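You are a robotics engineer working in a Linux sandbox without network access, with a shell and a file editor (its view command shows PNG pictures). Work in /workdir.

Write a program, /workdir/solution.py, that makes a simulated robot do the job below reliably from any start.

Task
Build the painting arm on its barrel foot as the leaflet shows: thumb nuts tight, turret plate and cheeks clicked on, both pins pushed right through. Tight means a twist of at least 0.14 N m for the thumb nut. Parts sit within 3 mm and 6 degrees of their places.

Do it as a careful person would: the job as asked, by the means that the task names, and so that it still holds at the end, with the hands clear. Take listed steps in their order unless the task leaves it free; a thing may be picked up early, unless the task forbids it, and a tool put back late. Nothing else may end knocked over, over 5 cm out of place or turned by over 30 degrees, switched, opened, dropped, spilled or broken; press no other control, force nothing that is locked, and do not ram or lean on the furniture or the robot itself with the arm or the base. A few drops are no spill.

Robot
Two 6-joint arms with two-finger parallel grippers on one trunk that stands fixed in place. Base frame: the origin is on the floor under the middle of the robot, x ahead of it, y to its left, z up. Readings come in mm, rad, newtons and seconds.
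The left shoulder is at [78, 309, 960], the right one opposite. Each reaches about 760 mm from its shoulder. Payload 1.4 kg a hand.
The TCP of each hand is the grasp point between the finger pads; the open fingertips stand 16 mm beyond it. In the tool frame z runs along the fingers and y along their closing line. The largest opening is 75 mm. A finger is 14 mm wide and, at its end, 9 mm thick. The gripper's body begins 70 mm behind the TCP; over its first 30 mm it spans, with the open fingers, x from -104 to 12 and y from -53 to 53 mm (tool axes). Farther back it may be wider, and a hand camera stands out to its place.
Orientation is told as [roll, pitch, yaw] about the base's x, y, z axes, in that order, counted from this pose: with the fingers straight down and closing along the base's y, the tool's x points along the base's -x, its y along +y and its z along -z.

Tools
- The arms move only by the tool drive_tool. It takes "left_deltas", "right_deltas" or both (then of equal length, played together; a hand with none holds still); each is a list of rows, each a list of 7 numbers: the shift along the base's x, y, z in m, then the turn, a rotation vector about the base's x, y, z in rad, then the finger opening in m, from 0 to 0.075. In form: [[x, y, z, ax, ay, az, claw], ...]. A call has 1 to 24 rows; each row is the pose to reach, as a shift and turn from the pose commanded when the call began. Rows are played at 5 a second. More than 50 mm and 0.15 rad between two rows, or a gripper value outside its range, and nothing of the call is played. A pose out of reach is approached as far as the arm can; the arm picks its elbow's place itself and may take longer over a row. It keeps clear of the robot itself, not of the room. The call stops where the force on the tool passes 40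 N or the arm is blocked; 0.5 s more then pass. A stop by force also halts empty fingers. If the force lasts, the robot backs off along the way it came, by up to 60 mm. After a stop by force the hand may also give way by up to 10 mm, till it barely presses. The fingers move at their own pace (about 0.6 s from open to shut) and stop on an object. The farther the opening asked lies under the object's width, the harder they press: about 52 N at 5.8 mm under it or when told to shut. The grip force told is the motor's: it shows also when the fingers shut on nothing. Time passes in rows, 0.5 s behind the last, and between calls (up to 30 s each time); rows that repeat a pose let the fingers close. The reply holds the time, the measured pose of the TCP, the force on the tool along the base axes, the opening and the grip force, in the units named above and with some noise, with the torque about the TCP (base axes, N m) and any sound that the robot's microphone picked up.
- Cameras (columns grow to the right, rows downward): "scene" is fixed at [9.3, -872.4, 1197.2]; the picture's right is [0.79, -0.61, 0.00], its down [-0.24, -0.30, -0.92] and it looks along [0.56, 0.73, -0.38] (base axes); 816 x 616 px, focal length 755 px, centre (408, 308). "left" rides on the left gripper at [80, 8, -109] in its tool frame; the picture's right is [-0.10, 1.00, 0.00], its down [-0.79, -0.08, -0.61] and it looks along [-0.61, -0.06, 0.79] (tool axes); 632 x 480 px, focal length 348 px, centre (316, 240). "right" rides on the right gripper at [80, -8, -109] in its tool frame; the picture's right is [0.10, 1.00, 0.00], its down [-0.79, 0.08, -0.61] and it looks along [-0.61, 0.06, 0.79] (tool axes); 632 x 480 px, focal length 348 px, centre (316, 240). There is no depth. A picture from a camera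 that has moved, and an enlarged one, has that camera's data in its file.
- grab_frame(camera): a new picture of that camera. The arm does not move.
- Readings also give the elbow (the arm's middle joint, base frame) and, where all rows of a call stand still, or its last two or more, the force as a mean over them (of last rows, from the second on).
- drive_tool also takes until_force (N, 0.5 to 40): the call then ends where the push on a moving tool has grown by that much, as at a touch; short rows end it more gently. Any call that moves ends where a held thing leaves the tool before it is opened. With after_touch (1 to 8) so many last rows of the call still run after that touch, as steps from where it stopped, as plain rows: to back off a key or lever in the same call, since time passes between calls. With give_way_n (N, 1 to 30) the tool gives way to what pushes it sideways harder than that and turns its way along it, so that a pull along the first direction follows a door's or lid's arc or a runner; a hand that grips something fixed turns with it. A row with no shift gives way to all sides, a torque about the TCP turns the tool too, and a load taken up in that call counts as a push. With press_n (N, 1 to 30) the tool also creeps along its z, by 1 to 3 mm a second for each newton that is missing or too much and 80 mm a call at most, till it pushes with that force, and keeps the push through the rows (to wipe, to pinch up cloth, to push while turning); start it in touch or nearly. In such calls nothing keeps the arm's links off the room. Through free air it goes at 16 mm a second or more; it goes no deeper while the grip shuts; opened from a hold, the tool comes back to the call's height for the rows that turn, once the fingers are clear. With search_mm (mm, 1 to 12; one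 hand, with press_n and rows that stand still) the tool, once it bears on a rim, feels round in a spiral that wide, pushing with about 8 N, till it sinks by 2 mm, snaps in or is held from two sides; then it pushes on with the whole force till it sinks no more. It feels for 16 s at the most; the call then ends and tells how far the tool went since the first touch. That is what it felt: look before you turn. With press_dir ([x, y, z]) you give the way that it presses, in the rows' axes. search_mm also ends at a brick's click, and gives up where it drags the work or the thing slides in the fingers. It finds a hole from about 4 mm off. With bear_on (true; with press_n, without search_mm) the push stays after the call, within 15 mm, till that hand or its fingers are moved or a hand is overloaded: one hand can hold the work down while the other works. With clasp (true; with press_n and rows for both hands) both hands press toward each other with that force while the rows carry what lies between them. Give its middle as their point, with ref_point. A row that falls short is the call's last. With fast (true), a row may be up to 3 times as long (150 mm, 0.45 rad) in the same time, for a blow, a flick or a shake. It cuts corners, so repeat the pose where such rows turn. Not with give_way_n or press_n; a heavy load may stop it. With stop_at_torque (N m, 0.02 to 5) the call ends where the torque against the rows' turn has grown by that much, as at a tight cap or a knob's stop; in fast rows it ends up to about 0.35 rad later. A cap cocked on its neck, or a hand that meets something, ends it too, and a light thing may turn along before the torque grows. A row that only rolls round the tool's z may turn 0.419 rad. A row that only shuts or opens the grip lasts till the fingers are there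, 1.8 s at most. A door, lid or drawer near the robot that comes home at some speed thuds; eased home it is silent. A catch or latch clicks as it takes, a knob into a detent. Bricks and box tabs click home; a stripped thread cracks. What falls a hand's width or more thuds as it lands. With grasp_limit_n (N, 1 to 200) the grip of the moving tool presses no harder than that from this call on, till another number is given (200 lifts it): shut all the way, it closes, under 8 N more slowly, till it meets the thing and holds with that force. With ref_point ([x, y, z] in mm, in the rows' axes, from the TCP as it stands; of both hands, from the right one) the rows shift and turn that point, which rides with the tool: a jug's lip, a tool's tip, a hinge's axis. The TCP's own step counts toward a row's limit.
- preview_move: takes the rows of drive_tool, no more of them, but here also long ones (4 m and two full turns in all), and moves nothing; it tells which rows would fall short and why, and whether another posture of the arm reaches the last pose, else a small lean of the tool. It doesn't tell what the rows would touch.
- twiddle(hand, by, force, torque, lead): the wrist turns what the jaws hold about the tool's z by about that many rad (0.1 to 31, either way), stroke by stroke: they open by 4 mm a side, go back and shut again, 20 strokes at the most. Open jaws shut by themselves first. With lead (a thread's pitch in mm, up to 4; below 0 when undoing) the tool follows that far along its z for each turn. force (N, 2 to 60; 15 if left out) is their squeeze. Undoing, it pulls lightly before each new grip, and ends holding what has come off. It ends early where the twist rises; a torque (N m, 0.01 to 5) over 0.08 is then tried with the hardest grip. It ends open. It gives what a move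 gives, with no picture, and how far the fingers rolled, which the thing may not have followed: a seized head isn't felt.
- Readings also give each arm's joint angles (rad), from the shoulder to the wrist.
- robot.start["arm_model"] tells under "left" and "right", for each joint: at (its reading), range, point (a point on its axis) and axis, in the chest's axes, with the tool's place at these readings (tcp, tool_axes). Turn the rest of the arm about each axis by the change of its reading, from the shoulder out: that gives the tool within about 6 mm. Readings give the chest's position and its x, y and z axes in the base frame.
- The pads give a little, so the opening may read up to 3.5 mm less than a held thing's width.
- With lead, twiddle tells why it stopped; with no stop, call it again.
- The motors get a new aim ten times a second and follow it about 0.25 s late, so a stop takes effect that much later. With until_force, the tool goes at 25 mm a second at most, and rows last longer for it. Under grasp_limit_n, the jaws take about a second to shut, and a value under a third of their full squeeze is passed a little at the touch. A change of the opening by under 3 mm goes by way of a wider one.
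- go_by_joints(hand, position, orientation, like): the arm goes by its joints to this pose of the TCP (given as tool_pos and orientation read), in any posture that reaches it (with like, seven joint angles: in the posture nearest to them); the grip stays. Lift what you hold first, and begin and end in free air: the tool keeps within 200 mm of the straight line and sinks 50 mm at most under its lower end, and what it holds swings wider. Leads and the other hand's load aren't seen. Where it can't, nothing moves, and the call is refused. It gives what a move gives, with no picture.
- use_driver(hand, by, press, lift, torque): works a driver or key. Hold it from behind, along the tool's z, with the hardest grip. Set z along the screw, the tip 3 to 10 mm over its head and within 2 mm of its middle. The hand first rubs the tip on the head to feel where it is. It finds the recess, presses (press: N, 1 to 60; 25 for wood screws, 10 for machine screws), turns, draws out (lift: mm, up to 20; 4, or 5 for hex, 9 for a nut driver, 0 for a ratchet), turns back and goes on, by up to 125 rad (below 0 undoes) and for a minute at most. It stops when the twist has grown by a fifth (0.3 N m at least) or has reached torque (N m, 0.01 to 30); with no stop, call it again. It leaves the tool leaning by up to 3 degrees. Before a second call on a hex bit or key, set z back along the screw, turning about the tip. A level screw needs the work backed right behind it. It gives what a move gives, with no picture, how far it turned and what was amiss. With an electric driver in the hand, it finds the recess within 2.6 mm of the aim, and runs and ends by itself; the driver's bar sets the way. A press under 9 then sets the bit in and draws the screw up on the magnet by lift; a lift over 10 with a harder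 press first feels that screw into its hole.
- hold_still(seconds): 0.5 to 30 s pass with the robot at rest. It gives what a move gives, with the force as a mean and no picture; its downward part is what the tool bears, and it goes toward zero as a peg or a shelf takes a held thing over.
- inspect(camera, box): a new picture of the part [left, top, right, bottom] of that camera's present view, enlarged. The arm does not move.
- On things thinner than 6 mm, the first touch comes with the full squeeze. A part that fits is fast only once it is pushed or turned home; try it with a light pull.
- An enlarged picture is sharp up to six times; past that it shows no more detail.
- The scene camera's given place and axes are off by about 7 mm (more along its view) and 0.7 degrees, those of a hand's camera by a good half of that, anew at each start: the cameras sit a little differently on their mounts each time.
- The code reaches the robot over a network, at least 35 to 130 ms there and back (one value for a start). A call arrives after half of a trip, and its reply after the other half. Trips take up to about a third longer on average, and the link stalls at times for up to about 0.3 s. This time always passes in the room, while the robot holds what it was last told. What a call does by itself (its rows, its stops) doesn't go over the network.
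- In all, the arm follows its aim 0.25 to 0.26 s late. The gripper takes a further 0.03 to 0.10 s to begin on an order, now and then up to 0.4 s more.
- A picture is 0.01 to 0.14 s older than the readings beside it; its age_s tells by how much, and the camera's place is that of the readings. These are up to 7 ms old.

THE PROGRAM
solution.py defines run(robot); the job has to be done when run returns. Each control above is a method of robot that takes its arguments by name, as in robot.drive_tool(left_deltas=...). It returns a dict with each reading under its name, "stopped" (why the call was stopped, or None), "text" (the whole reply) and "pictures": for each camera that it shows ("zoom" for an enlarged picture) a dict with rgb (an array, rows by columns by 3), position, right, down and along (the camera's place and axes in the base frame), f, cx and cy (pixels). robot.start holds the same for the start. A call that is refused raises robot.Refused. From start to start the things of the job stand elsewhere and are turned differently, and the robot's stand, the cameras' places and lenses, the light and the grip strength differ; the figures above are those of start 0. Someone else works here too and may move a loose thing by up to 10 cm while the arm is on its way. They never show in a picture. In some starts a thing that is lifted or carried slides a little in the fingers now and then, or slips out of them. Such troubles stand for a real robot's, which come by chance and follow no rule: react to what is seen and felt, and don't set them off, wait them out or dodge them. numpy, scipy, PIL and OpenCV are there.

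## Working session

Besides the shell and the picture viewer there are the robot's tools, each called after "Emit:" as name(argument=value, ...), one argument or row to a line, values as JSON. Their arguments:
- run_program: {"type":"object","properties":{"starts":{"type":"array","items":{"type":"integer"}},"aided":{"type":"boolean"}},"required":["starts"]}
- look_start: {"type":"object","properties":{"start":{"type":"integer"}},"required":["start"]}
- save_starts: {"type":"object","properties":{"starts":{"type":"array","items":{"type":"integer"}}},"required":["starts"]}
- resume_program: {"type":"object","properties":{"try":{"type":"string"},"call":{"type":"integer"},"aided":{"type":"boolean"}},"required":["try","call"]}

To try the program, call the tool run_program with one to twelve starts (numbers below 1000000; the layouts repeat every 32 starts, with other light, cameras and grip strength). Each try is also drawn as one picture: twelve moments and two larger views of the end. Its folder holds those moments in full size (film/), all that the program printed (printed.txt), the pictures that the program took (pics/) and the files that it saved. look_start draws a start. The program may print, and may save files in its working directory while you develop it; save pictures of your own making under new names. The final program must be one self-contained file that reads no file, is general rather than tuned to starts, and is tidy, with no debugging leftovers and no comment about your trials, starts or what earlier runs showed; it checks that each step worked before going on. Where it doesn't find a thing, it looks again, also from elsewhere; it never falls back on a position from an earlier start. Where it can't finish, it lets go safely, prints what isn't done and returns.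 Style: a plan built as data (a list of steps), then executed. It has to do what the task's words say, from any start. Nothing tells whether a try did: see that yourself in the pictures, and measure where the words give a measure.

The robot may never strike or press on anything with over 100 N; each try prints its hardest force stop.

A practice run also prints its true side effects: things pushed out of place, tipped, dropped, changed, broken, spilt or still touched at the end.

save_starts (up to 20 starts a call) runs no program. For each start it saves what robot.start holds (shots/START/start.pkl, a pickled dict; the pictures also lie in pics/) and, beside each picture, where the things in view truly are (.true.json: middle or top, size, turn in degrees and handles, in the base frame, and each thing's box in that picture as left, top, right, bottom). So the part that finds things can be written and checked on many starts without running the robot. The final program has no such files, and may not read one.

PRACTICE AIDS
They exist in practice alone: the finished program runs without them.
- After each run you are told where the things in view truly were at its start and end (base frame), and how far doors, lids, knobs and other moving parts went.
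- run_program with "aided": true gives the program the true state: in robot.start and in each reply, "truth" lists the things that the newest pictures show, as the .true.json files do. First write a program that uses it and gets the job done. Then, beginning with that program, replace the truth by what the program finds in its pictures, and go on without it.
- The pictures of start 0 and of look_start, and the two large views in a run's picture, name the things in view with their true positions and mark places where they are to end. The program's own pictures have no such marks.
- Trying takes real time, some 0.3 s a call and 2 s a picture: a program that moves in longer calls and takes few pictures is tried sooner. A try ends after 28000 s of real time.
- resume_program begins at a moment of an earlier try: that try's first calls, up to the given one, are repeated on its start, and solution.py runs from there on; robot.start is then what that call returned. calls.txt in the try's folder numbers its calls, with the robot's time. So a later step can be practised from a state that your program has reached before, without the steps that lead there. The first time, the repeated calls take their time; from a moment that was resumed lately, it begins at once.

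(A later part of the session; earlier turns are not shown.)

```bash
cd /workdir && cat src/60_bench.py src/70_build.py
```

```text
# ---------------------------------------------------------------- the bench: what is known, looks and moves

SIGHT = vec(-np.sin(20 * DEG), 0, np.cos(20 * DEG))
PARKED = vec(-0.45, -0.15, 1.3, 1.2, np.pi / 2, 0)


class Trouble(Exception):
    """Something did not go as planned."""


@dataclass(eq=False)
class Part:
    kind: Kind
    T: np.ndarray
    cov: np.ndarray
    in_hand: np.ndarray | None = None

    @property
    def shape(self):
        return self.kind.shape

    @property
    def centre(self):
        return put(self.T, self.shape.centre)


class Bench:
    def __init__(self, robot):
        self.robot, self.arms, self.casts = robot, [], {}
        self.scene = self.furniture = None
        self.fitted = {"barrel": Part(BARREL, pose(), spread(0.2, 0.1))}
        self.parts = [self.fitted["barrel"]]

    def call(self, tool, **arguments):
        reply = getattr(self.robot, tool)(**arguments)
        for arm in self.arms:
            if arm.hand + "_joint angles" in reply:
                arm.take(reply)
        self.follow_loads()
        return reply

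    def follow_loads(self):
        for arm in self.arms:
            if arm.load:
                arm.load.T = arm.tool() @ arm.load.in_hand

    def bodies(self, but=None):
        return [(MAT, pose()), (STANDS, pose()), *[(p.shape, p.T) for p in self.parts if p is not but]]

    def landmarks(self):
        return [(MAT, pose()), (BARREL.shape, self.fitted["barrel"].T)]

    def room(self, but=None):
        return Room(self.bodies(but) + self.furniture)

    # ---- moves

    def drive(self, arm, path, opening=None, dwell=0, **options):
        """Drives through the joint readings, a row each, dwells for some rows, and returns the last reply."""
        arm.opening = arm.opening if opening is None else min(opening, WIDEST)
        poses = [limb_poses(arm.side, q)[3] for q in path]
        poses += [poses[-1] if poses else arm.aim] * dwell
        while poses:
            moves = itertools.takewhile(lambda m: norm(m[3:]) < 2.4, (gap(arm.aim, T) for T in poses[:24]))
            rows = [[*(m[:3] / 1000).tolist(), *m[3:].tolist(), float(arm.opening) / 1000] for m in moves]
            reply = self.call("drive_tool", **{arm.hand + "_deltas": rows}, **options)
            arm.aim, poses = poses[len(rows) - 1], poses[len(rows):]
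            arm.synced = getattr(arm, "synced", 0) and not (reply["stopped"] or "press_n" in options)  # DEV
            if "out of reach" in reply["text"]:
                arm.forget_aim()
                raise Trouble("the arm could not get there")
            if reply["stopped"] or "press_n" in options:
                arm.forget_aim()
                break
        return reply

    def straight(self, arm, goal, step=15.0, **options):
        """Moves the tool along a straight line."""
        start = arm.aimed()
        move, count = gap(start, goal), int(pieces(start, goal, step)) + 1
        path = np.array([arm.joints(nudged(start, move * k / count)) for k in range(1, count + 1)])
        if not leeway(path).min() > 0.02:
            raise Trouble("a straight move would leave the arm's reach")
        return self.drive(arm, path, dwell=0 if options else 2, **options)

    def glide(self, arm, goal, step=12.0):
        """A straight move through free air."""
        if self.straight(arm, goal, step)["stopped"]:
            raise Trouble("the arm was stopped")
        arm.check_aim()

    def grip(self, arm, opening):
        self.drive(arm, [], max(opening, 0), 1)

    def press(self, arm, way, force, rows, **options):
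        """Lets the tool creep along the way till it pushes with that force."""
        ends = [limb_poses(arm.side, arm.joints(shifted(arm.aimed(), far * way)))[3][:3, 3] for far in (0, 10)]
        return self.drive(arm, [], dwell=rows, press_n=force, press_dir=unit(ends[1] - ends[0]).tolist(), **options)

    def travel(self, arm, goal, opening=None):
        """Moves the tool to the goal over the things on the table."""
        q = arm.joints(goal)
        openings = {arm.width, arm.width if opening is None else min(opening, WIDEST)}
        route = self.room(arm.load).route(arm, q, openings) if leeway(q) > 0.03 else None
        if route is None:
            raise Trouble("there is no free way for the arm")
        for via in route:
            path = joint_line(arm, arm.q, via, 26 if arm.load else 36)[1:]
            if via is route[-1] or norm(via - arm.q) > 0.03 and norm(via - q) > 1e-6:
                if self.drive(arm, path, opening, 1)["stopped"]:
                    raise Trouble("the arm was stopped on its way")
                arm.check_aim()
        resync(self, arm)  # DEV

    def park(self, arm):
        goal = arm.tool(PARKED)
        if norm(gap(arm.tool(), goal)[:3]) > 60:
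            self.travel(arm, goal)

    def viewpoint(self, arm, focus, distance, roll=0.0):
        """A tool pose from which the hand's camera looks down on the focus past the fingers."""
        x, y, _ = put(inv(arm.chest), focus) - (60, -300 * arm.side, 0)
        room = self.room(arm.load)
        for share, pitch in itertools.product((1, 0.5, 0), sorted(np.arange(-40, 51, 10) * DEG, key=abs)):
            R = rz(np.arctan2(y, x)) @ ry(-pitch) @ rz(share * roll) @ DOWN
            T = pose(focus - R @ (distance * SIGHT + arm.mount[:3, 3]), R)
            q = arm.joints(T)
            if leeway(q) > 0.12 and 0.55 < q[2] < 2.0 and room.takes_path(arm, np.array([q]), WIDE, [WIDEST]):
                return T
        raise Trouble("there is no place to look from")

    # ---- looks

    def picture(self, camera, box=None):
        reply = self.call("inspect", camera=camera, box=box) if box else self.call("grab_frame", camera=camera)
        return reply["pictures"]["zoom" if box else camera]

    def blockers(self, camera):
        return [body for arm in self.arms for body in arm.bodies()[:3 if arm.hand == camera else None]]

    def view(self, picture, camera, T, cov):
        view = View(picture, T, self.blockers(camera))
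        view.cov, view.cast = cov, self.casts.get(camera)
        return view

    def enlarged(self, camera, wide, focus, size):
        """A closer view of that many mm around the focus."""
        half = np.clip(wide.f * size / wide.depth(focus) / wide.size[1], 1 / 6, 1) * wide.size / 2
        middle = wide.pixel(focus).clip(half, wide.size - half)
        return self.view(self.picture(camera, [*(middle - half).tolist(), *(middle + half).tolist()]),
                         camera, wide.T, wide.cov)

    def scene_view(self, focus=None, size=0):
        if focus is None:
            return self.view(self.picture("scene"), "scene", self.scene.T, self.scene.cov)
        return self.enlarged("scene", self.scene, focus, size)

    def look(self, arm, *closer):
        """The hand camera's views, wide and of each (focus, size). The arm learns from them where it is."""
        picture = self.picture(arm.hand)
        if pieces(picture_pose(picture), arm.read @ arm.told_mount, 0.5) > 1:
            self.call("hold_still", seconds=0.5)
            picture = self.picture(arm.hand)
        expected, cov = arm.camera()
        wide, bodies = self.view(picture, arm.hand, expected, cov), self.bodies()
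        prior = 3 * cov + spread(0.5, 0.1)
        lost = np.trace(wide.doubt_at(wide.on_level(wide.middle * (1, 0.5)))[:2, :2]) > 25
        if lost and square_to_grid(wide):
            step_to_grid(wide)
            fit_camera([wide], spread(1.5, 0.4), bodies, self.landmarks()[:1])
            (best, shift), (second, _) = cell_scores(wide, self.landmarks(), 2)[:2]
            wide.T, prior, lost = shifted(wide.T, shift), spread(1.5, 0.4), best < 1.25 * second
        fit = fit_camera([wide], prior, bodies, self.landmarks())
        log("look", arm.hand, lost, fit.score, fit.support, gap(expected, wide.T), np.trace(cov[:3, :3]) ** 0.5)  # DEV
        if lost or fit.score < 0.25 or fit.support < 12:
            wide.T = expected
            return [wide, *(self.enlarged(arm.hand, wide, *c) for c in closer)]
        wide.cov = 2 * fit.cov + spread(0.1, 0.03)
        self.casts.setdefault(arm.hand, wide.cast)
        arm.learn(wide.T, wide.cov)
        self.follow_loads()
        wide.blockers = self.blockers(arm.hand)
        return [wide, *(self.enlarged(arm.hand, wide, *c) for c in closer)]

    # ---- the first survey

    def survey(self):
        """Finds the mat, places the cameras and the arms on it, and returns views of all that lies about."""
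        start = self.robot.start
        picture = start["pictures"]["scene"]
        T = find_mat(picture)
        if T is None:
            picture = self.picture("scene")
            T = find_mat(picture)
        if T is None:
            raise Trouble("the mat is not to be seen")
        told = picture_pose(picture)
        origin = np.r_[(told @ inv(T) + shifted(told, -T[:3, 3]))[:2, 3] / 2, MAT_HEIGHT]
        chest = pose(start["chest position"] - origin)
        self.furniture = [(TRUNK, chest), (CLOTH, pose()), (LEAFLET, pose((190, 0, 0)))]
        for hand in SIDES:
            self.arms.append(arm := Arm(hand, chest, None))
            arm.take(start)
            arm.forget_aim()
            arm.told_mount = inv(arm.read) @ picture_pose(start["pictures"][hand])
            arm.mount = true_mount([View(start["pictures"][hand], arm.told_mount)], arm.told_mount)
        self.parts += [Part(s.kind, pose(s.home), spread((0.5, 0.5, 0.3), (0.3, 0.3, 1))) for s in PLAN if s.home]
        for arm in self.arms:
            self.park(arm)
        self.scene = self.view(self.picture("scene"), "scene", T, spread(0.3, 0.02))
        views = [self.scene] + [self.scene_view(vec(x, y, 0), 260) for x in (-110, 90) for y in (-310, -40, 240)]
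        views.append(self.scene_view(30 * EZ, 170))
        fit_camera(views, spread(1.5, 0.15), self.bodies(), self.landmarks(), 4)
        self.casts["scene"] = self.scene.cast
        for arm in self.arms:
            for x, y, roll in ((-20, 130, 0), (-120, 130, 1.2), (-130, 330, 0), (-30, 300, -1.2), (110, 330, 0), (110, 100, 0)):
                self.travel(arm, self.viewpoint(arm, vec(x, -20 - y * arm.side, 0), 330, roll * arm.side), WIDEST)
                views += self.look(arm)
            self.park(arm)
        self.furniture[0] = TRUNK, pose(np.mean([arm.base()[:3, 3] for arm in self.arms], 0))
        return views

    def find(self, kinds, views):
        """Looks in the views for a loose part of each of the kinds; returns the kinds that it didn't find."""
        spots, missing = blobs(views, self.bodies() + [(CLOTH, pose())], {kind.colour for kind in kinds}), []
        for kind in kinds:
            best = None
            for spot in spots[kind.colour]:
                taken = any(p.shape.distance(put(inv(p.T), [spot]))[0] < 4 for p in self.parts)
                if not taken and not (best and best.score > 0.33):
                    fit = recognise(kind, spot, views, self.bodies())
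                    log("find", kind.colour, spot, fit and (fit.score, fit.support, fit.T))  # DEV
                    best = fit if fit and (not best or fit.score > best.score) else best
            if best and best.score > 0.27:
                self.parts.append(Part(kind, best.T, 4 * best.cov + lying_doubt(0.5, 1, best.tipped)))
            else:
                missing.append(kind)
        return missing


# ---------------------------------------------------------------- handling parts

PITCH, RUNNING_GRIP, FULL_GRIP = 1.0, 15, 200


def heard(reply, sound):
    return any(sound in line for line in reply["text"].splitlines() if "sound" in line or "hear" in line)


class Handler(Bench):
    def watch(self, arm, focus, size):
        """Views of the focus by the hand's camera and the fixed one."""
        wide, close = self.look(arm, (focus, size))
        return [close, self.scene_view(focus, size), wide]

    def refit(self, part, views, *doubts):
        """Fits the part to the views from each of the doubts about its pose, and keeps the best fit if it is good."""
        sights = sights_of(views, self.bodies(part), part.centre, part.shape.radius + 8)
        fits = [fit_shape(part.shape, part.T, part.cov + doubt, sights) for doubt in doubts]
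        fit = max(fits, key=lambda f: f.score - 0.02 * fits.index(f))
        log("refit", name_of(part.kind), [(f.score, gap(part.T, f.T)) for f in fits], fit.support, fit.doubt())  # DEV
        if fit.score < 0.2:
            return False
        part.T, part.cov = fit.T, 2 * fit.cov
        return True

    def examine(self, arm, part, *doubts):
        views = self.watch(arm, part.centre, 2 * part.shape.radius + 25)
        seen = self.refit(part, views, *doubts)
        show("examine", views, [(part.shape, part.T)])  # DEV
        return seen

    def refit_held(self, arm, views):
        tool = arm.tool()
        self.refit(arm.load, views, spread(0.4, 0.7), spread((3, 0.7, 3), (1.5, 8, 1.5), tool[:3, :3]))
        arm.load.in_hand = inv(tool) @ arm.load.T

    def take_up(self, arm):
        for other in self.arms:
            if other is not arm:
                self.park(other)

    def standoff(self, arm, grasp, opening):
        room = self.room()
        for back, height in ((60, 70), (45, 60), (35, 45), (35, 0)):
            T = backed(grasp, back)
            T = shifted(T, max(0, height - put(T, 16 * EZ)[2]) * EZ)
            q = arm.joints(T)
            if leeway(q) > 0.06 and room.takes_path(arm, np.array([q]), ROOMY, [opening]):
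                break
        return T

    def pick(self, part, move, lift):
        arm, part.T = move.arm, part.T @ move.relabel
        self.take_up(arm)
        room, grasp = self.room(part), part.T @ move.grasp
        approach = np.array([backed(grasp, back) for back in (0, 10, 20)])
        opening = next((move.width + extra for extra in (20, 14)
                        if room.takes_hand(approach, move.width + extra + 2, TIGHT).all()), move.width + 8)
        self.travel(arm, self.standoff(arm, grasp, opening), opening)
        if not self.examine(arm, part, spread(0.5, 1), spread((4, 4, 1), (2, 2, 8))):
            raise Trouble("the part is no longer where it was")
        grasp = part.T @ move.grasp
        self.glide(arm, backed(grasp, 24))
        self.straight(arm, grasp, 5, until_force=15)
        log("at grasp", gap(arm.tool(), grasp), arm.force)  # DEV
        self.grip(arm, move.width - 7)
        log("closed", move.width, arm.width, gap(arm.tool(), grasp), arm.force)  # DEV
        if abs(arm.width + 1.3 - move.width) > 2:
            raise Trouble("the fingers did not close on the part")
        views = self.look(arm, (part.centre, 2 * part.shape.radius + 15))
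        tool = arm.tool()
        miss = gap(pose(), inv(tool) @ grasp) * (1, 0, 1, 0, 1, 0)
        part.T = tool @ nudged(pose(), miss) @ inv(move.grasp)
        part.cov = spread((0.6, 0.6, 0.6), (1, 1.5, 1), tool[:3, :3])
        self.refit(part, views, spread(0, 0))
        show("closed", views, [(part.shape, part.T), *arm.bodies()[:2]])  # DEV
        arm.load, part.in_hand = part, inv(tool) @ part.T
        self.straight(arm, shifted(tool, lift * EZ), 10)
        log("lifted", arm.width, gap(pose(), part.in_hand @ move.grasp))  # DEV

    def release(self, arm):
        self.grip(arm, arm.width + 10)
        arm.load = None
        self.straight(arm, backed(arm.tool(), 35), 10)

    def put_down(self, arm, rest):
        part = arm.load
        self.travel(arm, shifted(rest, 15 * EZ) @ inv(part.in_hand))
        self.refit_held(arm, self.watch(arm, part.centre, 2 * part.shape.radius + 25))
        self.glide(arm, shifted(rest, 5 * EZ) @ inv(part.in_hand))
        self.press(arm, -EZ, 2, 6)
        log("put down", gap(part.T, rest), arm.force)  # DEV
        self.release(arm)
        part.T = rest


class Builder(Handler):
    def goal(self, step):
        return self.fitted[step.on].T @ pose(step.place)

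    def miss(self, part, step):
        return gap(part.T @ pose(step.nose), self.goal(step) @ pose(step.nose))

    def short(self, part, step):
        return self.miss(part, step)[:3] @ step.way

    def aside(self, part, step):
        return norm(np.cross(self.miss(part, step)[:3], step.way))

    def tool_at(self, arm, step, short):
        """The tool's pose with the held part that far short of its place."""
        return shifted(self.goal(step), -short * step.way) @ inv(arm.load.in_hand)

    def sight(self, arm, step):
        """Measures the held part and the one that takes it."""
        part, parent = arm.load, self.fitted[step.on]
        mouth = put(shifted(self.goal(step), -step.stroke * step.way), step.nose)
        views = self.watch(arm, (mouth + part.centre) / 2, 2 * part.shape.radius + norm(mouth - part.centre) / 2 + 25)
        self.refit(parent, views, spread(0.2, 0.2))
        self.refit_held(arm, views)
        show("sight", views, [(part.shape, part.T), (parent.shape, parent.T)])  # DEV
        log("MISS", self.miss(part, step), arm.force)  # DEV

    def line_up(self, arm, step):
        for _ in range(3):
            self.glide(arm, self.tool_at(arm, step, step.stroke + 4))
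            self.sight(arm, step)
            if self.aside(arm.load, step) < 1.0:
                break

    def insert(self, arm, step, slack):
        part = arm.load
        self.travel(arm, self.tool_at(arm, step, step.stroke + 12))
        self.sight(arm, step)
        for attempt in range(3):
            self.line_up(arm, step)
            for _ in range(2):
                stopped = self.straight(arm, self.tool_at(arm, step, slack - 2), 4, until_force=8)["stopped"]
                log("pushed", self.miss(part, step), arm.force)  # DEV
                if not stopped or arm.force @ step.way < -4 or self.short(part, step) < slack + 1.5:
                    break
            if self.short(part, step) > step.stroke - 3:
                self.sight(arm, step)
                self.press(arm, step.way, 6, 10, search_mm=3)
                log("searched", self.miss(part, step), arm.force)  # DEV
            if self.short(part, step) < step.stroke - 3 and (step.finish == "click" or self.short(part, step) > slack + 2):
                self.press(arm, step.way, step.force + 4, 10)
                log("pressed", self.miss(part, step), arm.force)  # DEV
            self.sight(arm, step)
            if self.short(part, step) < slack + 2:
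                return
            self.straight(arm, shifted(arm.tool(), -(step.stroke + 4 - self.short(part, step)) * step.way), 6)
        raise Trouble("it would not go in")

    def poke(self, part, step):
        """Pushes the part home with the shut fingertips."""
        pokes, left = Pokes(vec(*step.back), step.way), max(self.short(part, step), 0)
        room = Room(self.bodies(part) + self.furniture + [(part.shape, self.goal(step))])
        costs = Planner(room, self.arms, part.kind, pokes).holds(self.goal(step), step.way, left + 5)
        a, _, k = np.unravel_index(costs.argmin(), costs.shape)
        arm, poke = self.arms[a], pokes.tools[0, k]
        log("poke", arm.hand, costs.min(), poke)  # DEV
        self.take_up(arm)
        self.travel(arm, shifted(part.T @ poke, -15 * step.way), 0)
        self.examine(arm, part, spread(0.5, 1))
        self.glide(arm, part.T @ poke)
        self.press(arm, step.way, step.force + 2, int(left / 2.5) + 10)
        log("poked", gap(arm.tool(), self.goal(step) @ poke), arm.force)  # DEV
        part.T = self.goal(step)
        self.straight(arm, shifted(arm.tool(), -20 * step.way), 10)
        return arm

    def screw(self, arm, nut, step):
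        """Turns the nut down, stroke by stroke, and tightens it."""
        nut.T = shifted(self.goal(step), -self.short(nut, step) * step.way)
        arm, grasp, sweep = Planner(self.room(nut), self.arms, NUT).sweep(self.goal(step), arm)
        log("sweep", arm.hand, grasp, sweep / DEG)  # DEV

        def stroke(*angles):
            return [arm.joints(nut.T @ pose(R=rz(-a)) @ grasp) for a in np.linspace(*angles)]

        self.take_up(arm)
        self.travel(arm, backed(nut.T @ grasp, 35), 28)
        self.look(arm)
        self.glide(arm, nut.T @ grasp)
        for count in range(40):
            self.drive(arm, [], 0, 1, grasp_limit_n=RUNNING_GRIP)
            before, width = arm.torque, arm.width
            nut.T = shifted(nut.T, PITCH * sweep / (2 * np.pi) * step.way)
            reply = self.drive(arm, stroke(0, sweep, int(sweep / 0.13) + 2)[1:], dwell=1, stop_at_torque=0.1)
            log("stroke", count, width, before * 100, arm.torque * 100, arm.force, gap(arm.tool(), nut.T @ pose(R=rz(-sweep)) @ grasp))  # DEV
            if reply["stopped"]:
                break
            self.drive(arm, [], 28, 1, grasp_limit_n=FULL_GRIP)
            self.drive(arm, stroke(sweep, 0, int(sweep / 0.13) + 2)[1:], dwell=1)
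            if count % 3 == 2:
                seen = Part(NUT, nut.T, spread((0.3, 0.3, 1), 0.3))
                self.parts.remove(nut)
                self.examine(arm, seen, spread(0, 0))
                self.parts.append(nut)
                nut.T = shifted(self.goal(step), -self.short(seen, step) * step.way)
                log("NUT", self.short(nut, step))  # DEV
                if self.short(nut, step) < 0.3:
                    break
        for k in range(3):
            self.drive(arm, [], 28, 1, grasp_limit_n=FULL_GRIP)
            now = -rotvec((inv(nut.T) @ arm.tool() @ inv(grasp))[:3, :3])[2]
            self.drive(arm, stroke(now, 0, int(abs(now) / 0.13) + 3)[1:], dwell=1)
            self.grip(arm, 0)
            before = arm.torque
            reply = self.drive(arm, stroke(0, 0.7, 24)[1:], dwell=1, stop_at_torque=0.25)
            log("tighten", before * 100, arm.torque * 100, arm.force, gap(arm.tool(), nut.T @ grasp))  # DEV
            if reply["stopped"]:
                break
        self.release(arm)
        return arm

    def fit(self, step):
        loose = [p for p in self.parts if p.kind is step.kind and p not in self.fitted.values()]
        part = min(loose, key=lambda p: norm(p.T[:3, 3] - (step.home or self.goal(step)[:3, 3])))
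        for _ in range(4):
            move = Planner(self.room(part), self.arms, step.kind).transfers(part.T, self.goal(step), step)[0]
            arm = move.arm
            log("plan", arm.hand, move.cost, move.width, move.slack, move.rest, part.T @ move.relabel @ move.grasp)  # DEV
            self.pick(part, move, step.lift)
            if move.rest is None:
                break
            self.put_down(arm, move.rest)
        self.insert(arm, step, move.slack)
        self.release(arm)
        if step.finish == "screw":
            arm = self.screw(arm, part, step)
        elif step.finish == "push":
            self.examine(arm, part, spread(0.5, 1), spread(2, 3))
            log("LET GO", self.miss(part, step))  # DEV
            arm = self.poke(part, step)
        else:
            part.T = self.goal(step)
        self.examine(arm, part, spread(0.5, 1), spread((1, 1, 4), 3))
        log("PLACED", step.name, self.miss(part, step))  # DEV
        self.fitted[step.name] = part

    def build(self):
        if not self.arms:
            self.find([SERVO, FOREARM, BATTERY, NUT, NUT, BLOCK, WRIST_SERVO, SPACER, SPACER], self.survey())
        for step in PLAN:
            if ONLY and step.name not in ONLY: continue  # DEV
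            if step.name not in self.fitted:
                checkpoint(self, step.name)  # DEV
                if step.name == UPTO: return  # DEV
                self.fit(step)
```

```bash
cd /workdir && cat dev/harness.py dev/lib.py dev/t_plan.py dev/t_why.py dev/lg.sh dev/ov.py
```

```text
"""Dev harness: logging robot, checkpoints, offline replay."""
import os
os.environ.setdefault('OMP_NUM_THREADS','1');os.environ.setdefault('OPENBLAS_NUM_THREADS','1')
import lib,pickle,time,io,json,traceback,glob
from lib import *
cv2.setNumThreads(1)
STATE=dict(n=0,t=0,f=None,t0=time.process_time(),ov=0,dir='.')
def fmt(x):
    if isinstance(x,(float,np.floating)): return '%.2f'%x
    if isinstance(x,np.ndarray) and x.shape==(6,): return '[%.1f %.1f %.1f|%.1f %.1f %.1f]'%(*x[:3],*(x[3:]/DEG))
    if isinstance(x,np.ndarray) and x.shape==(4,4): return fmt(gap(pose(),x))
    if isinstance(x,np.ndarray): return '['+' '.join('%.1f'%v for v in x.ravel())+']'
    if isinstance(x,(tuple,list)): return '('+' '.join(map(fmt,x))+')'
    return str(x)
def log(*a):
    if STATE['f'] is None: STATE['f']=open(STATE['dir']+'/log.txt','w')
    STATE['f'].write('%d '%STATE['n']+' '.join(map(fmt,a))+'\n');STATE['f'].flush()
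def show(tag,views,bodies):
    os.makedirs(STATE['dir']+'/ov',exist_ok=True)
    for k,v in enumerate(views):
        cv2.imwrite(STATE['dir']+'/ov/%04d_%s_%d.jpg'%(STATE['n'],tag.replace(' ','_'),k),draw(v,bodies,'%d %s'%(STATE['n'],tag))[...,::-1],[1,90])
lib.log=log;lib.show=show
NAMED={id(v):k for k,v in vars(lib).items() if isinstance(v,(Kind,Shape))}
NAMED.update({id(v.shape):k+'.shape' for k,v in vars(lib).items() if isinstance(v,Kind)})
NAMED.update({id(v):'PLAN[%d]'%k for k,v in enumerate(PLAN)});NAMED.update({id(v):'FINGERS[%d]'%k for k,v in FINGERS.items()})
NAMED.update({id(v):'LIMBS[%d]'%k for k,v in enumerate(LIMBS)})
def slim(d): return {k:v for k,v in d.items() if k not in('lifted','tint','mat','masks')}
def unslim(v,d): v.__dict__.update(d);v.masks={};v.lifted=cv2.GaussianBlur(LIFT[v.rgb],(0,0),0.7)
View.__getstate__=lambda s:slim(s.__dict__);View.__setstate__=unslim
class P(pickle.Pickler):
    def persistent_id(s,o): return 'None' if isinstance(o,(Logged,Replay)) else NAMED.get(id(o))
class U(pickle.Unpickler):
    def persistent_load(s,k): return eval(k,vars(lib))
def dump(o,path):
    with open(path,'wb') as f: P(f).dump(o)
def load(path): return U(open(path,'rb')).load()
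def strip(r):
    r=dict(r);r['pictures']={k:{a:b for a,b in p.items() if a!='rgb'} for k,p in r.get('pictures',{}).items()};return r
import hashlib
def key(r): return hashlib.md5(repr([r.get('time_s'),r.get('right_tool_pos'),r.get('left_force')]+[(k,p['rgb'][::9,::9].sum()) for k,p in r.get('pictures',{}).items()]).encode()).hexdigest()[:12]
class Logged:
    def __init__(s,robot,n=0):
        s.robot=robot;s.start=robot.start;s.Refused=robot.Refused;s.f=open('replies.pkl','wb');STATE['n']=n;s.truth=robot.start.get('truth',[])
        pickle.dump((n,'start',{},strip(s.start)),s.f)
    def __getattr__(s,name):
        def f(**k):
            STATE['n']+=1
            try: r=getattr(s.robot,name)(**k)
            except s.Refused as e: log('REFUSED',name,e);raise
            STATE['key']=key(r);pickle.dump((STATE['n'],name,k,strip(r)),s.f);s.f.flush();s.truth=r.get('truth',s.truth)
            if name not in('grab_frame','inspect'):
                extra=[l for l in r['text'].split('\n') if l.strip() and l.split(':')[0] not in r and 'picture' not in l[:12]]
                if extra or r['stopped']: log('  >',name,{a:b for a,b in k.items() if 'deltas' not in a},'STOP %s'%r['stopped'] if r['stopped'] else '',' / '.join(extra)[:420])
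            return r
        return f
def replies(run):
    f=open(run+'/replies.pkl','rb');o=[]
    while True:
        try: o.append(pickle.load(f))
        except EOFError: return o
@functools.cache
def pic_numbers(run):
    nums=sorted({int(os.path.basename(f).split('_')[0]) for f in glob.glob(run+'/pics/*.png')});calls=[x[0] for x in replies(run) if x[1] in('grab_frame','inspect')]
    return {0:0,**dict(zip(calls,nums[len(nums)-len(calls):]))}
def with_rgb(run,n,r):
    r=dict(r);r['pictures']={k:dict(p,rgb=cv2.imread(f'{run}/pics/{pic_numbers(run)[n]:03d}_{k}.png')[...,::-1].copy()) for k,p in r['pictures'].items()};return r
class Replay:
    Refused=KeyError
    def __init__(s,run,n=0):
        s.run=run;s.R={x[0]:x for x in replies(run)};STATE['n']=n;STATE['dir']='/workdir/view'
        if n==0: s.start=with_rgb(run,0,s.R[0][3])
    def __getattr__(s,name):
        def f(**k):
            STATE['n']+=1;n,nm,_,r=s.R[STATE['n']]
            if nm!=name: raise SystemExit(f'replay diverged at {n}: {nm} vs {name}')
            return with_rgb(s.run,n,r)
        return f
def checkpoint(b,tag=''):
    path='ck_%d_%s.pkl'%(STATE['n'],STATE.get('key'));dump(b,path);log('CHECKPOINT',tag,'cpu %.0f'%time.process_time())
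lib.checkpoint=checkpoint
def resync(b,arm):
    if MODE.get('resync') and not getattr(arm,'synced',0) and not arm.load:
        W=pose(arm.read[:3,3]-limb_poses(arm.side,arm.q)[3][:3,3])@arm.aim;arm.synced=1
        b.call('go_by_joints',hand=arm.hand,position=W[:3,3].round(1).tolist(),orientation=Rotation.from_matrix(W[:3,:3]@DOWN).as_euler('xyz').tolist())
lib.resync=resync;MODE={}
def begin(robot):
    """A fresh Builder, or the one of the checkpoint named in dev/mode.json when resumed."""
    mode=json.load(open('/workdir/dev/mode.json'));mode.update(mode.get(os.getcwd().split('start')[-1],{}));MODE.update(mode);lib.ONLY=mode.get('only');log(os.getcwd())
    if robot.start.get('time_s',1)==0: return Builder(Logged(robot)),mode
    f=sorted(glob.glob('/workdir/runs/*/ck_*_%s.pkl'%key(robot.start))) or glob.glob('/workdir/runs/%s*/ck_%d_*.pkl'%(mode['run'],mode['call']))
    b=load(f[-1]);b.robot=Logged(robot,int(os.path.basename(f[-1]).split('_')[1]));log('resumed',f[-1]);return b,mode
name_of=lib.name_of=lambda k:NAMED[id(k)]
import glob,os,pickle,sys,time,json
for _f in sorted(glob.glob('/workdir/src/[0-9]*.py')): exec(compile(open(_f).read(),_f,'exec'))
np.set_printoptions(precision=2,suppress=True,linewidth=170)
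def sheet(ims,cols):
    h=max(i.shape[0] for i in ims);w=max(i.shape[1] for i in ims);rows=(len(ims)+cols-1)//cols
    o=np.zeros((rows*h,cols*w,3),np.uint8)
    for k,i in enumerate(ims): o[k//cols*h:k//cols*h+i.shape[0],k%cols*w:k%cols*w+i.shape[1]]=i
    return o
def save(ims,c,name='a',scale=1):
    o=sheet(ims,c)
    if scale!=1: o=cv2.resize(o,None,fx=scale,fy=scale,interpolation=cv2.INTER_AREA)
    cv2.imwrite(f'/workdir/view/{name}.png',np.ascontiguousarray(o[...,::-1]))
def gam(i,g=.65): return (255*(i/255.)**g).astype(np.uint8)
def draw(v,bodies,text='',im=None,col=((255,0,0),(0,255,0),(0,255,255),(255,0,255),(255,255,0))):
    im=gam(v.rgb) if im is None else im
    for k,(s,T) in enumerate(bodies):
        P=v.outline(s,T,v.obstacles([b for j,b in enumerate(bodies) if j!=k],put(T,s.centre),s.radius),900)[0]
        for u in v.pixel(P): cv2.circle(im,(int((u[0]-.5)*16),int((u[1]-.5)*16)),10,col[k%len(col)],-1,cv2.LINE_AA,4)
    if text: cv2.putText(im,text,(3,18),0,.6,(0,0,0),3);cv2.putText(im,text,(3,18),0,.6,(255,255,0),1)
    return im
def ortho(v,T,w,h,s,step=5):
    W,H=int(w*s),int(h*s);u,vv=np.meshgrid((np.arange(W)-W/2)/s,(H/2-np.arange(H))/s)
    im=gam(sample(v.rgb,v.pixel(put(T,np.stack([u,vv,0*u],-1)))),.6);o=im.copy()
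    for x in np.arange(-400,400,step):
        c=(255,0,0) if x%(2*step)==0 else (0,160,255)
        a=int(round(W/2+x*s));cv2.line(o,(a,0),(a,H),c);a=int(round(H/2-x*s));cv2.line(o,(0,a),(W,a),c)
    im=cv2.addWeighted(im,.75,o,.25,0)
    for x in np.arange(-400,400,2*step):
        cv2.putText(im,f'{x:g}',(int(W/2+x*s)-8,12),0,.4,(255,0,0));cv2.putText(im,f'{x:g}',(0,int(H/2-x*s)+4),0,.4,(255,0,0))
    return im
from harness import *
STATE['dir']='view'
for s in map(int,sys.argv[1:]):
    b=load(f'dev/found_{s}.pkl');print('start',s,-b.furniture[0][1][:2,3].round())
    b.furniture[0]=(TRUNK,b.furniture[0][1])
    for st in PLAN:
        t0=time.time();goal=b.goal(st);o='';loose=[p for p in b.parts if p.kind is st.kind and p not in b.fitted.values()];part=min(loose,key=lambda p:norm(p.T[:3,3]-(st.home or 0)))
        P=Planner(b.room(part),b.arms,st.kind);T=part.T
        for hop in range(4):
            op=P.transfers(T,goal,st)
            if not op: o+=' NONE picks %s places %s'%tuple(np.isfinite(x).sum((1,2)) for x in(P.holds(T,stroke=st.lift),P.holds(shifted(goal,-st.way*st.slacks[-1]),st.way,st.stroke)))+fmt(T);break
            m=op[0];a=T@m.relabel@m.grasp;c=(goal if m.rest is None else m.rest)@m.grasp
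            o+=' | s%d'%m.slack+' %s c%.1f w%.0f tilt %.0f>%.0f az %.0f'%(m.arm.hand[0],m.cost,m.width,angle(a[:3,2],-EZ)/DEG,angle(c[:3,2],-EZ)/DEG,np.arctan2(c[1,0],c[0,0])/DEG)
            if m.rest is None: break
            T=m.rest;o+=' @%d,%d'%tuple(T[:2,3])
        if st.finish=='screw':
            sw=P.sweep(goal,m.arm);o+=' sweep %s %.0f tilt %.0f'%(sw[0].hand,sw[2]/DEG,angle(sw[1][:3,2],-EZ)/DEG) if sw else ' NONE sweep'
        if st.back:
            part.T=goal;pk=Pokes(vec(*st.back),st.way);c=Planner(b.room(),b.arms,st.kind,pk).holds(goal,st.way,30);k=np.unravel_index(c.argmin(),c.shape);o+=' poke %d c%.1f %s'%(np.isfinite(c).sum(),c.min(),fmt(pk.tools[0,k[2]][:3,2]))+' NONE'*int(c.min()>99)
        if os.environ.get('ALL') or 'NONE' in o or '@' in o or m.cost>3: print('  %-14s %.0fs'%(st.name,time.time()-t0),o,flush=True)
        part.T=goal;b.fitted[st.name]=part
from harness import *
STATE['dir']='view'
def stage(s,name):
    b=load(f'dev/found_{s}.pkl');b.furniture[0]=(TRUNK,b.furniture[0][1])
    for st in PLAN:
        loose=[p for p in b.parts if p.kind is st.kind and p not in b.fitted.values()];part=min(loose,key=lambda p:norm(p.T[:3,3]-(st.home or 0)))
        if st.name.endswith(name): return b,st,part
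        part.T=b.goal(st);b.fitted[st.name]=part
if __name__=='__main__':
  for a in sys.argv[1:]:
    s,name=a.split(':');b,st,part=stage(s,name);room=b.room(part);G=grasps_of(st.kind);tools=(part.T@G.tools).reshape(-1,4,4);W=np.tile(G.widths,len(G.tools))
    for arm in b.arms:
        q=arm.rough_joints(np.array([tools,shifted(tools,32*EZ),backed(tools,35)]));spare=np.minimum(leeway(q),q[...,2]-0.35).min(0)
        ok=(spare>.08)&(tools[:,2,2]<.1);o='%s %s n=%d reach0 %d reach %d'%(a,arm.hand,len(tools),((leeway(q[0])>0)&(tools[:,2,2]<.1)).sum(),ok.sum());at=tools[ok];w=(W[ok]+8)[:,None]/2
        tot=np.ones(len(at),bool)
        for nm,shape,lv,sides in(('tip',FINGER_TIP,0,(1,-1)),('root',FINGER_ROOT,1,(1,-1)),('palm',PALM,2,(0,)),('lens',LENS,2,(0,))):
            f=np.all([room.takes(shifted(at,sd*w*at[:,:3,1]),shape.cover(5)*(1,sd or 1,1),lv) for sd in sides],0);tot&=f;o+=' %s %d/%d'%(nm,f.sum(),tot.sum())
        if ok.any() or 'r' in arm.hand: print(o)
#!/bin/bash
# lg.sh RUN [from-regex] [to-regex]: the log without the chatter
f=$(ls -d /workdir/runs/$1* | head -1)/log.txt
grep -v -e ' look ' -e ' find ' -e flips ${KEEP:+-e zzzz} $f | { [ -n "$REFIT" ] && cat || grep -v refit; } | sed -e 's/STOP stopped in/STOP/; s/the force on the tool changed by as much as was asked.*//; s/.press_dir.: \[[^]]*\]//; s/drive_tool//' | sed -n "/${2:-.}/,/${3:-END}/p" | cut -c1-${W:-210}
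import sys,glob,cv2,numpy as np
run=sorted(glob.glob('/workdir/runs/%s*'%sys.argv[1]))[0];ims=[]
for a in sys.argv[2:]:
    n,_,ks=a.partition(':')
    for f in sorted(glob.glob(run+'/ov/%04d_*'%int(n))):
        if not ks or f[-5] in ks: ims.append(cv2.resize(cv2.imread(f),(500,380),interpolation=cv2.INTER_AREA))
c=min(len(ims),3 if len(ims)!=4 else 2)
while len(ims)%c: ims.append(ims[0]*0)
cv2.imwrite('/workdir/view/a.png',np.vstack([np.hstack(ims[i:i+c]) for i in range(0,len(ims),c)]))
```

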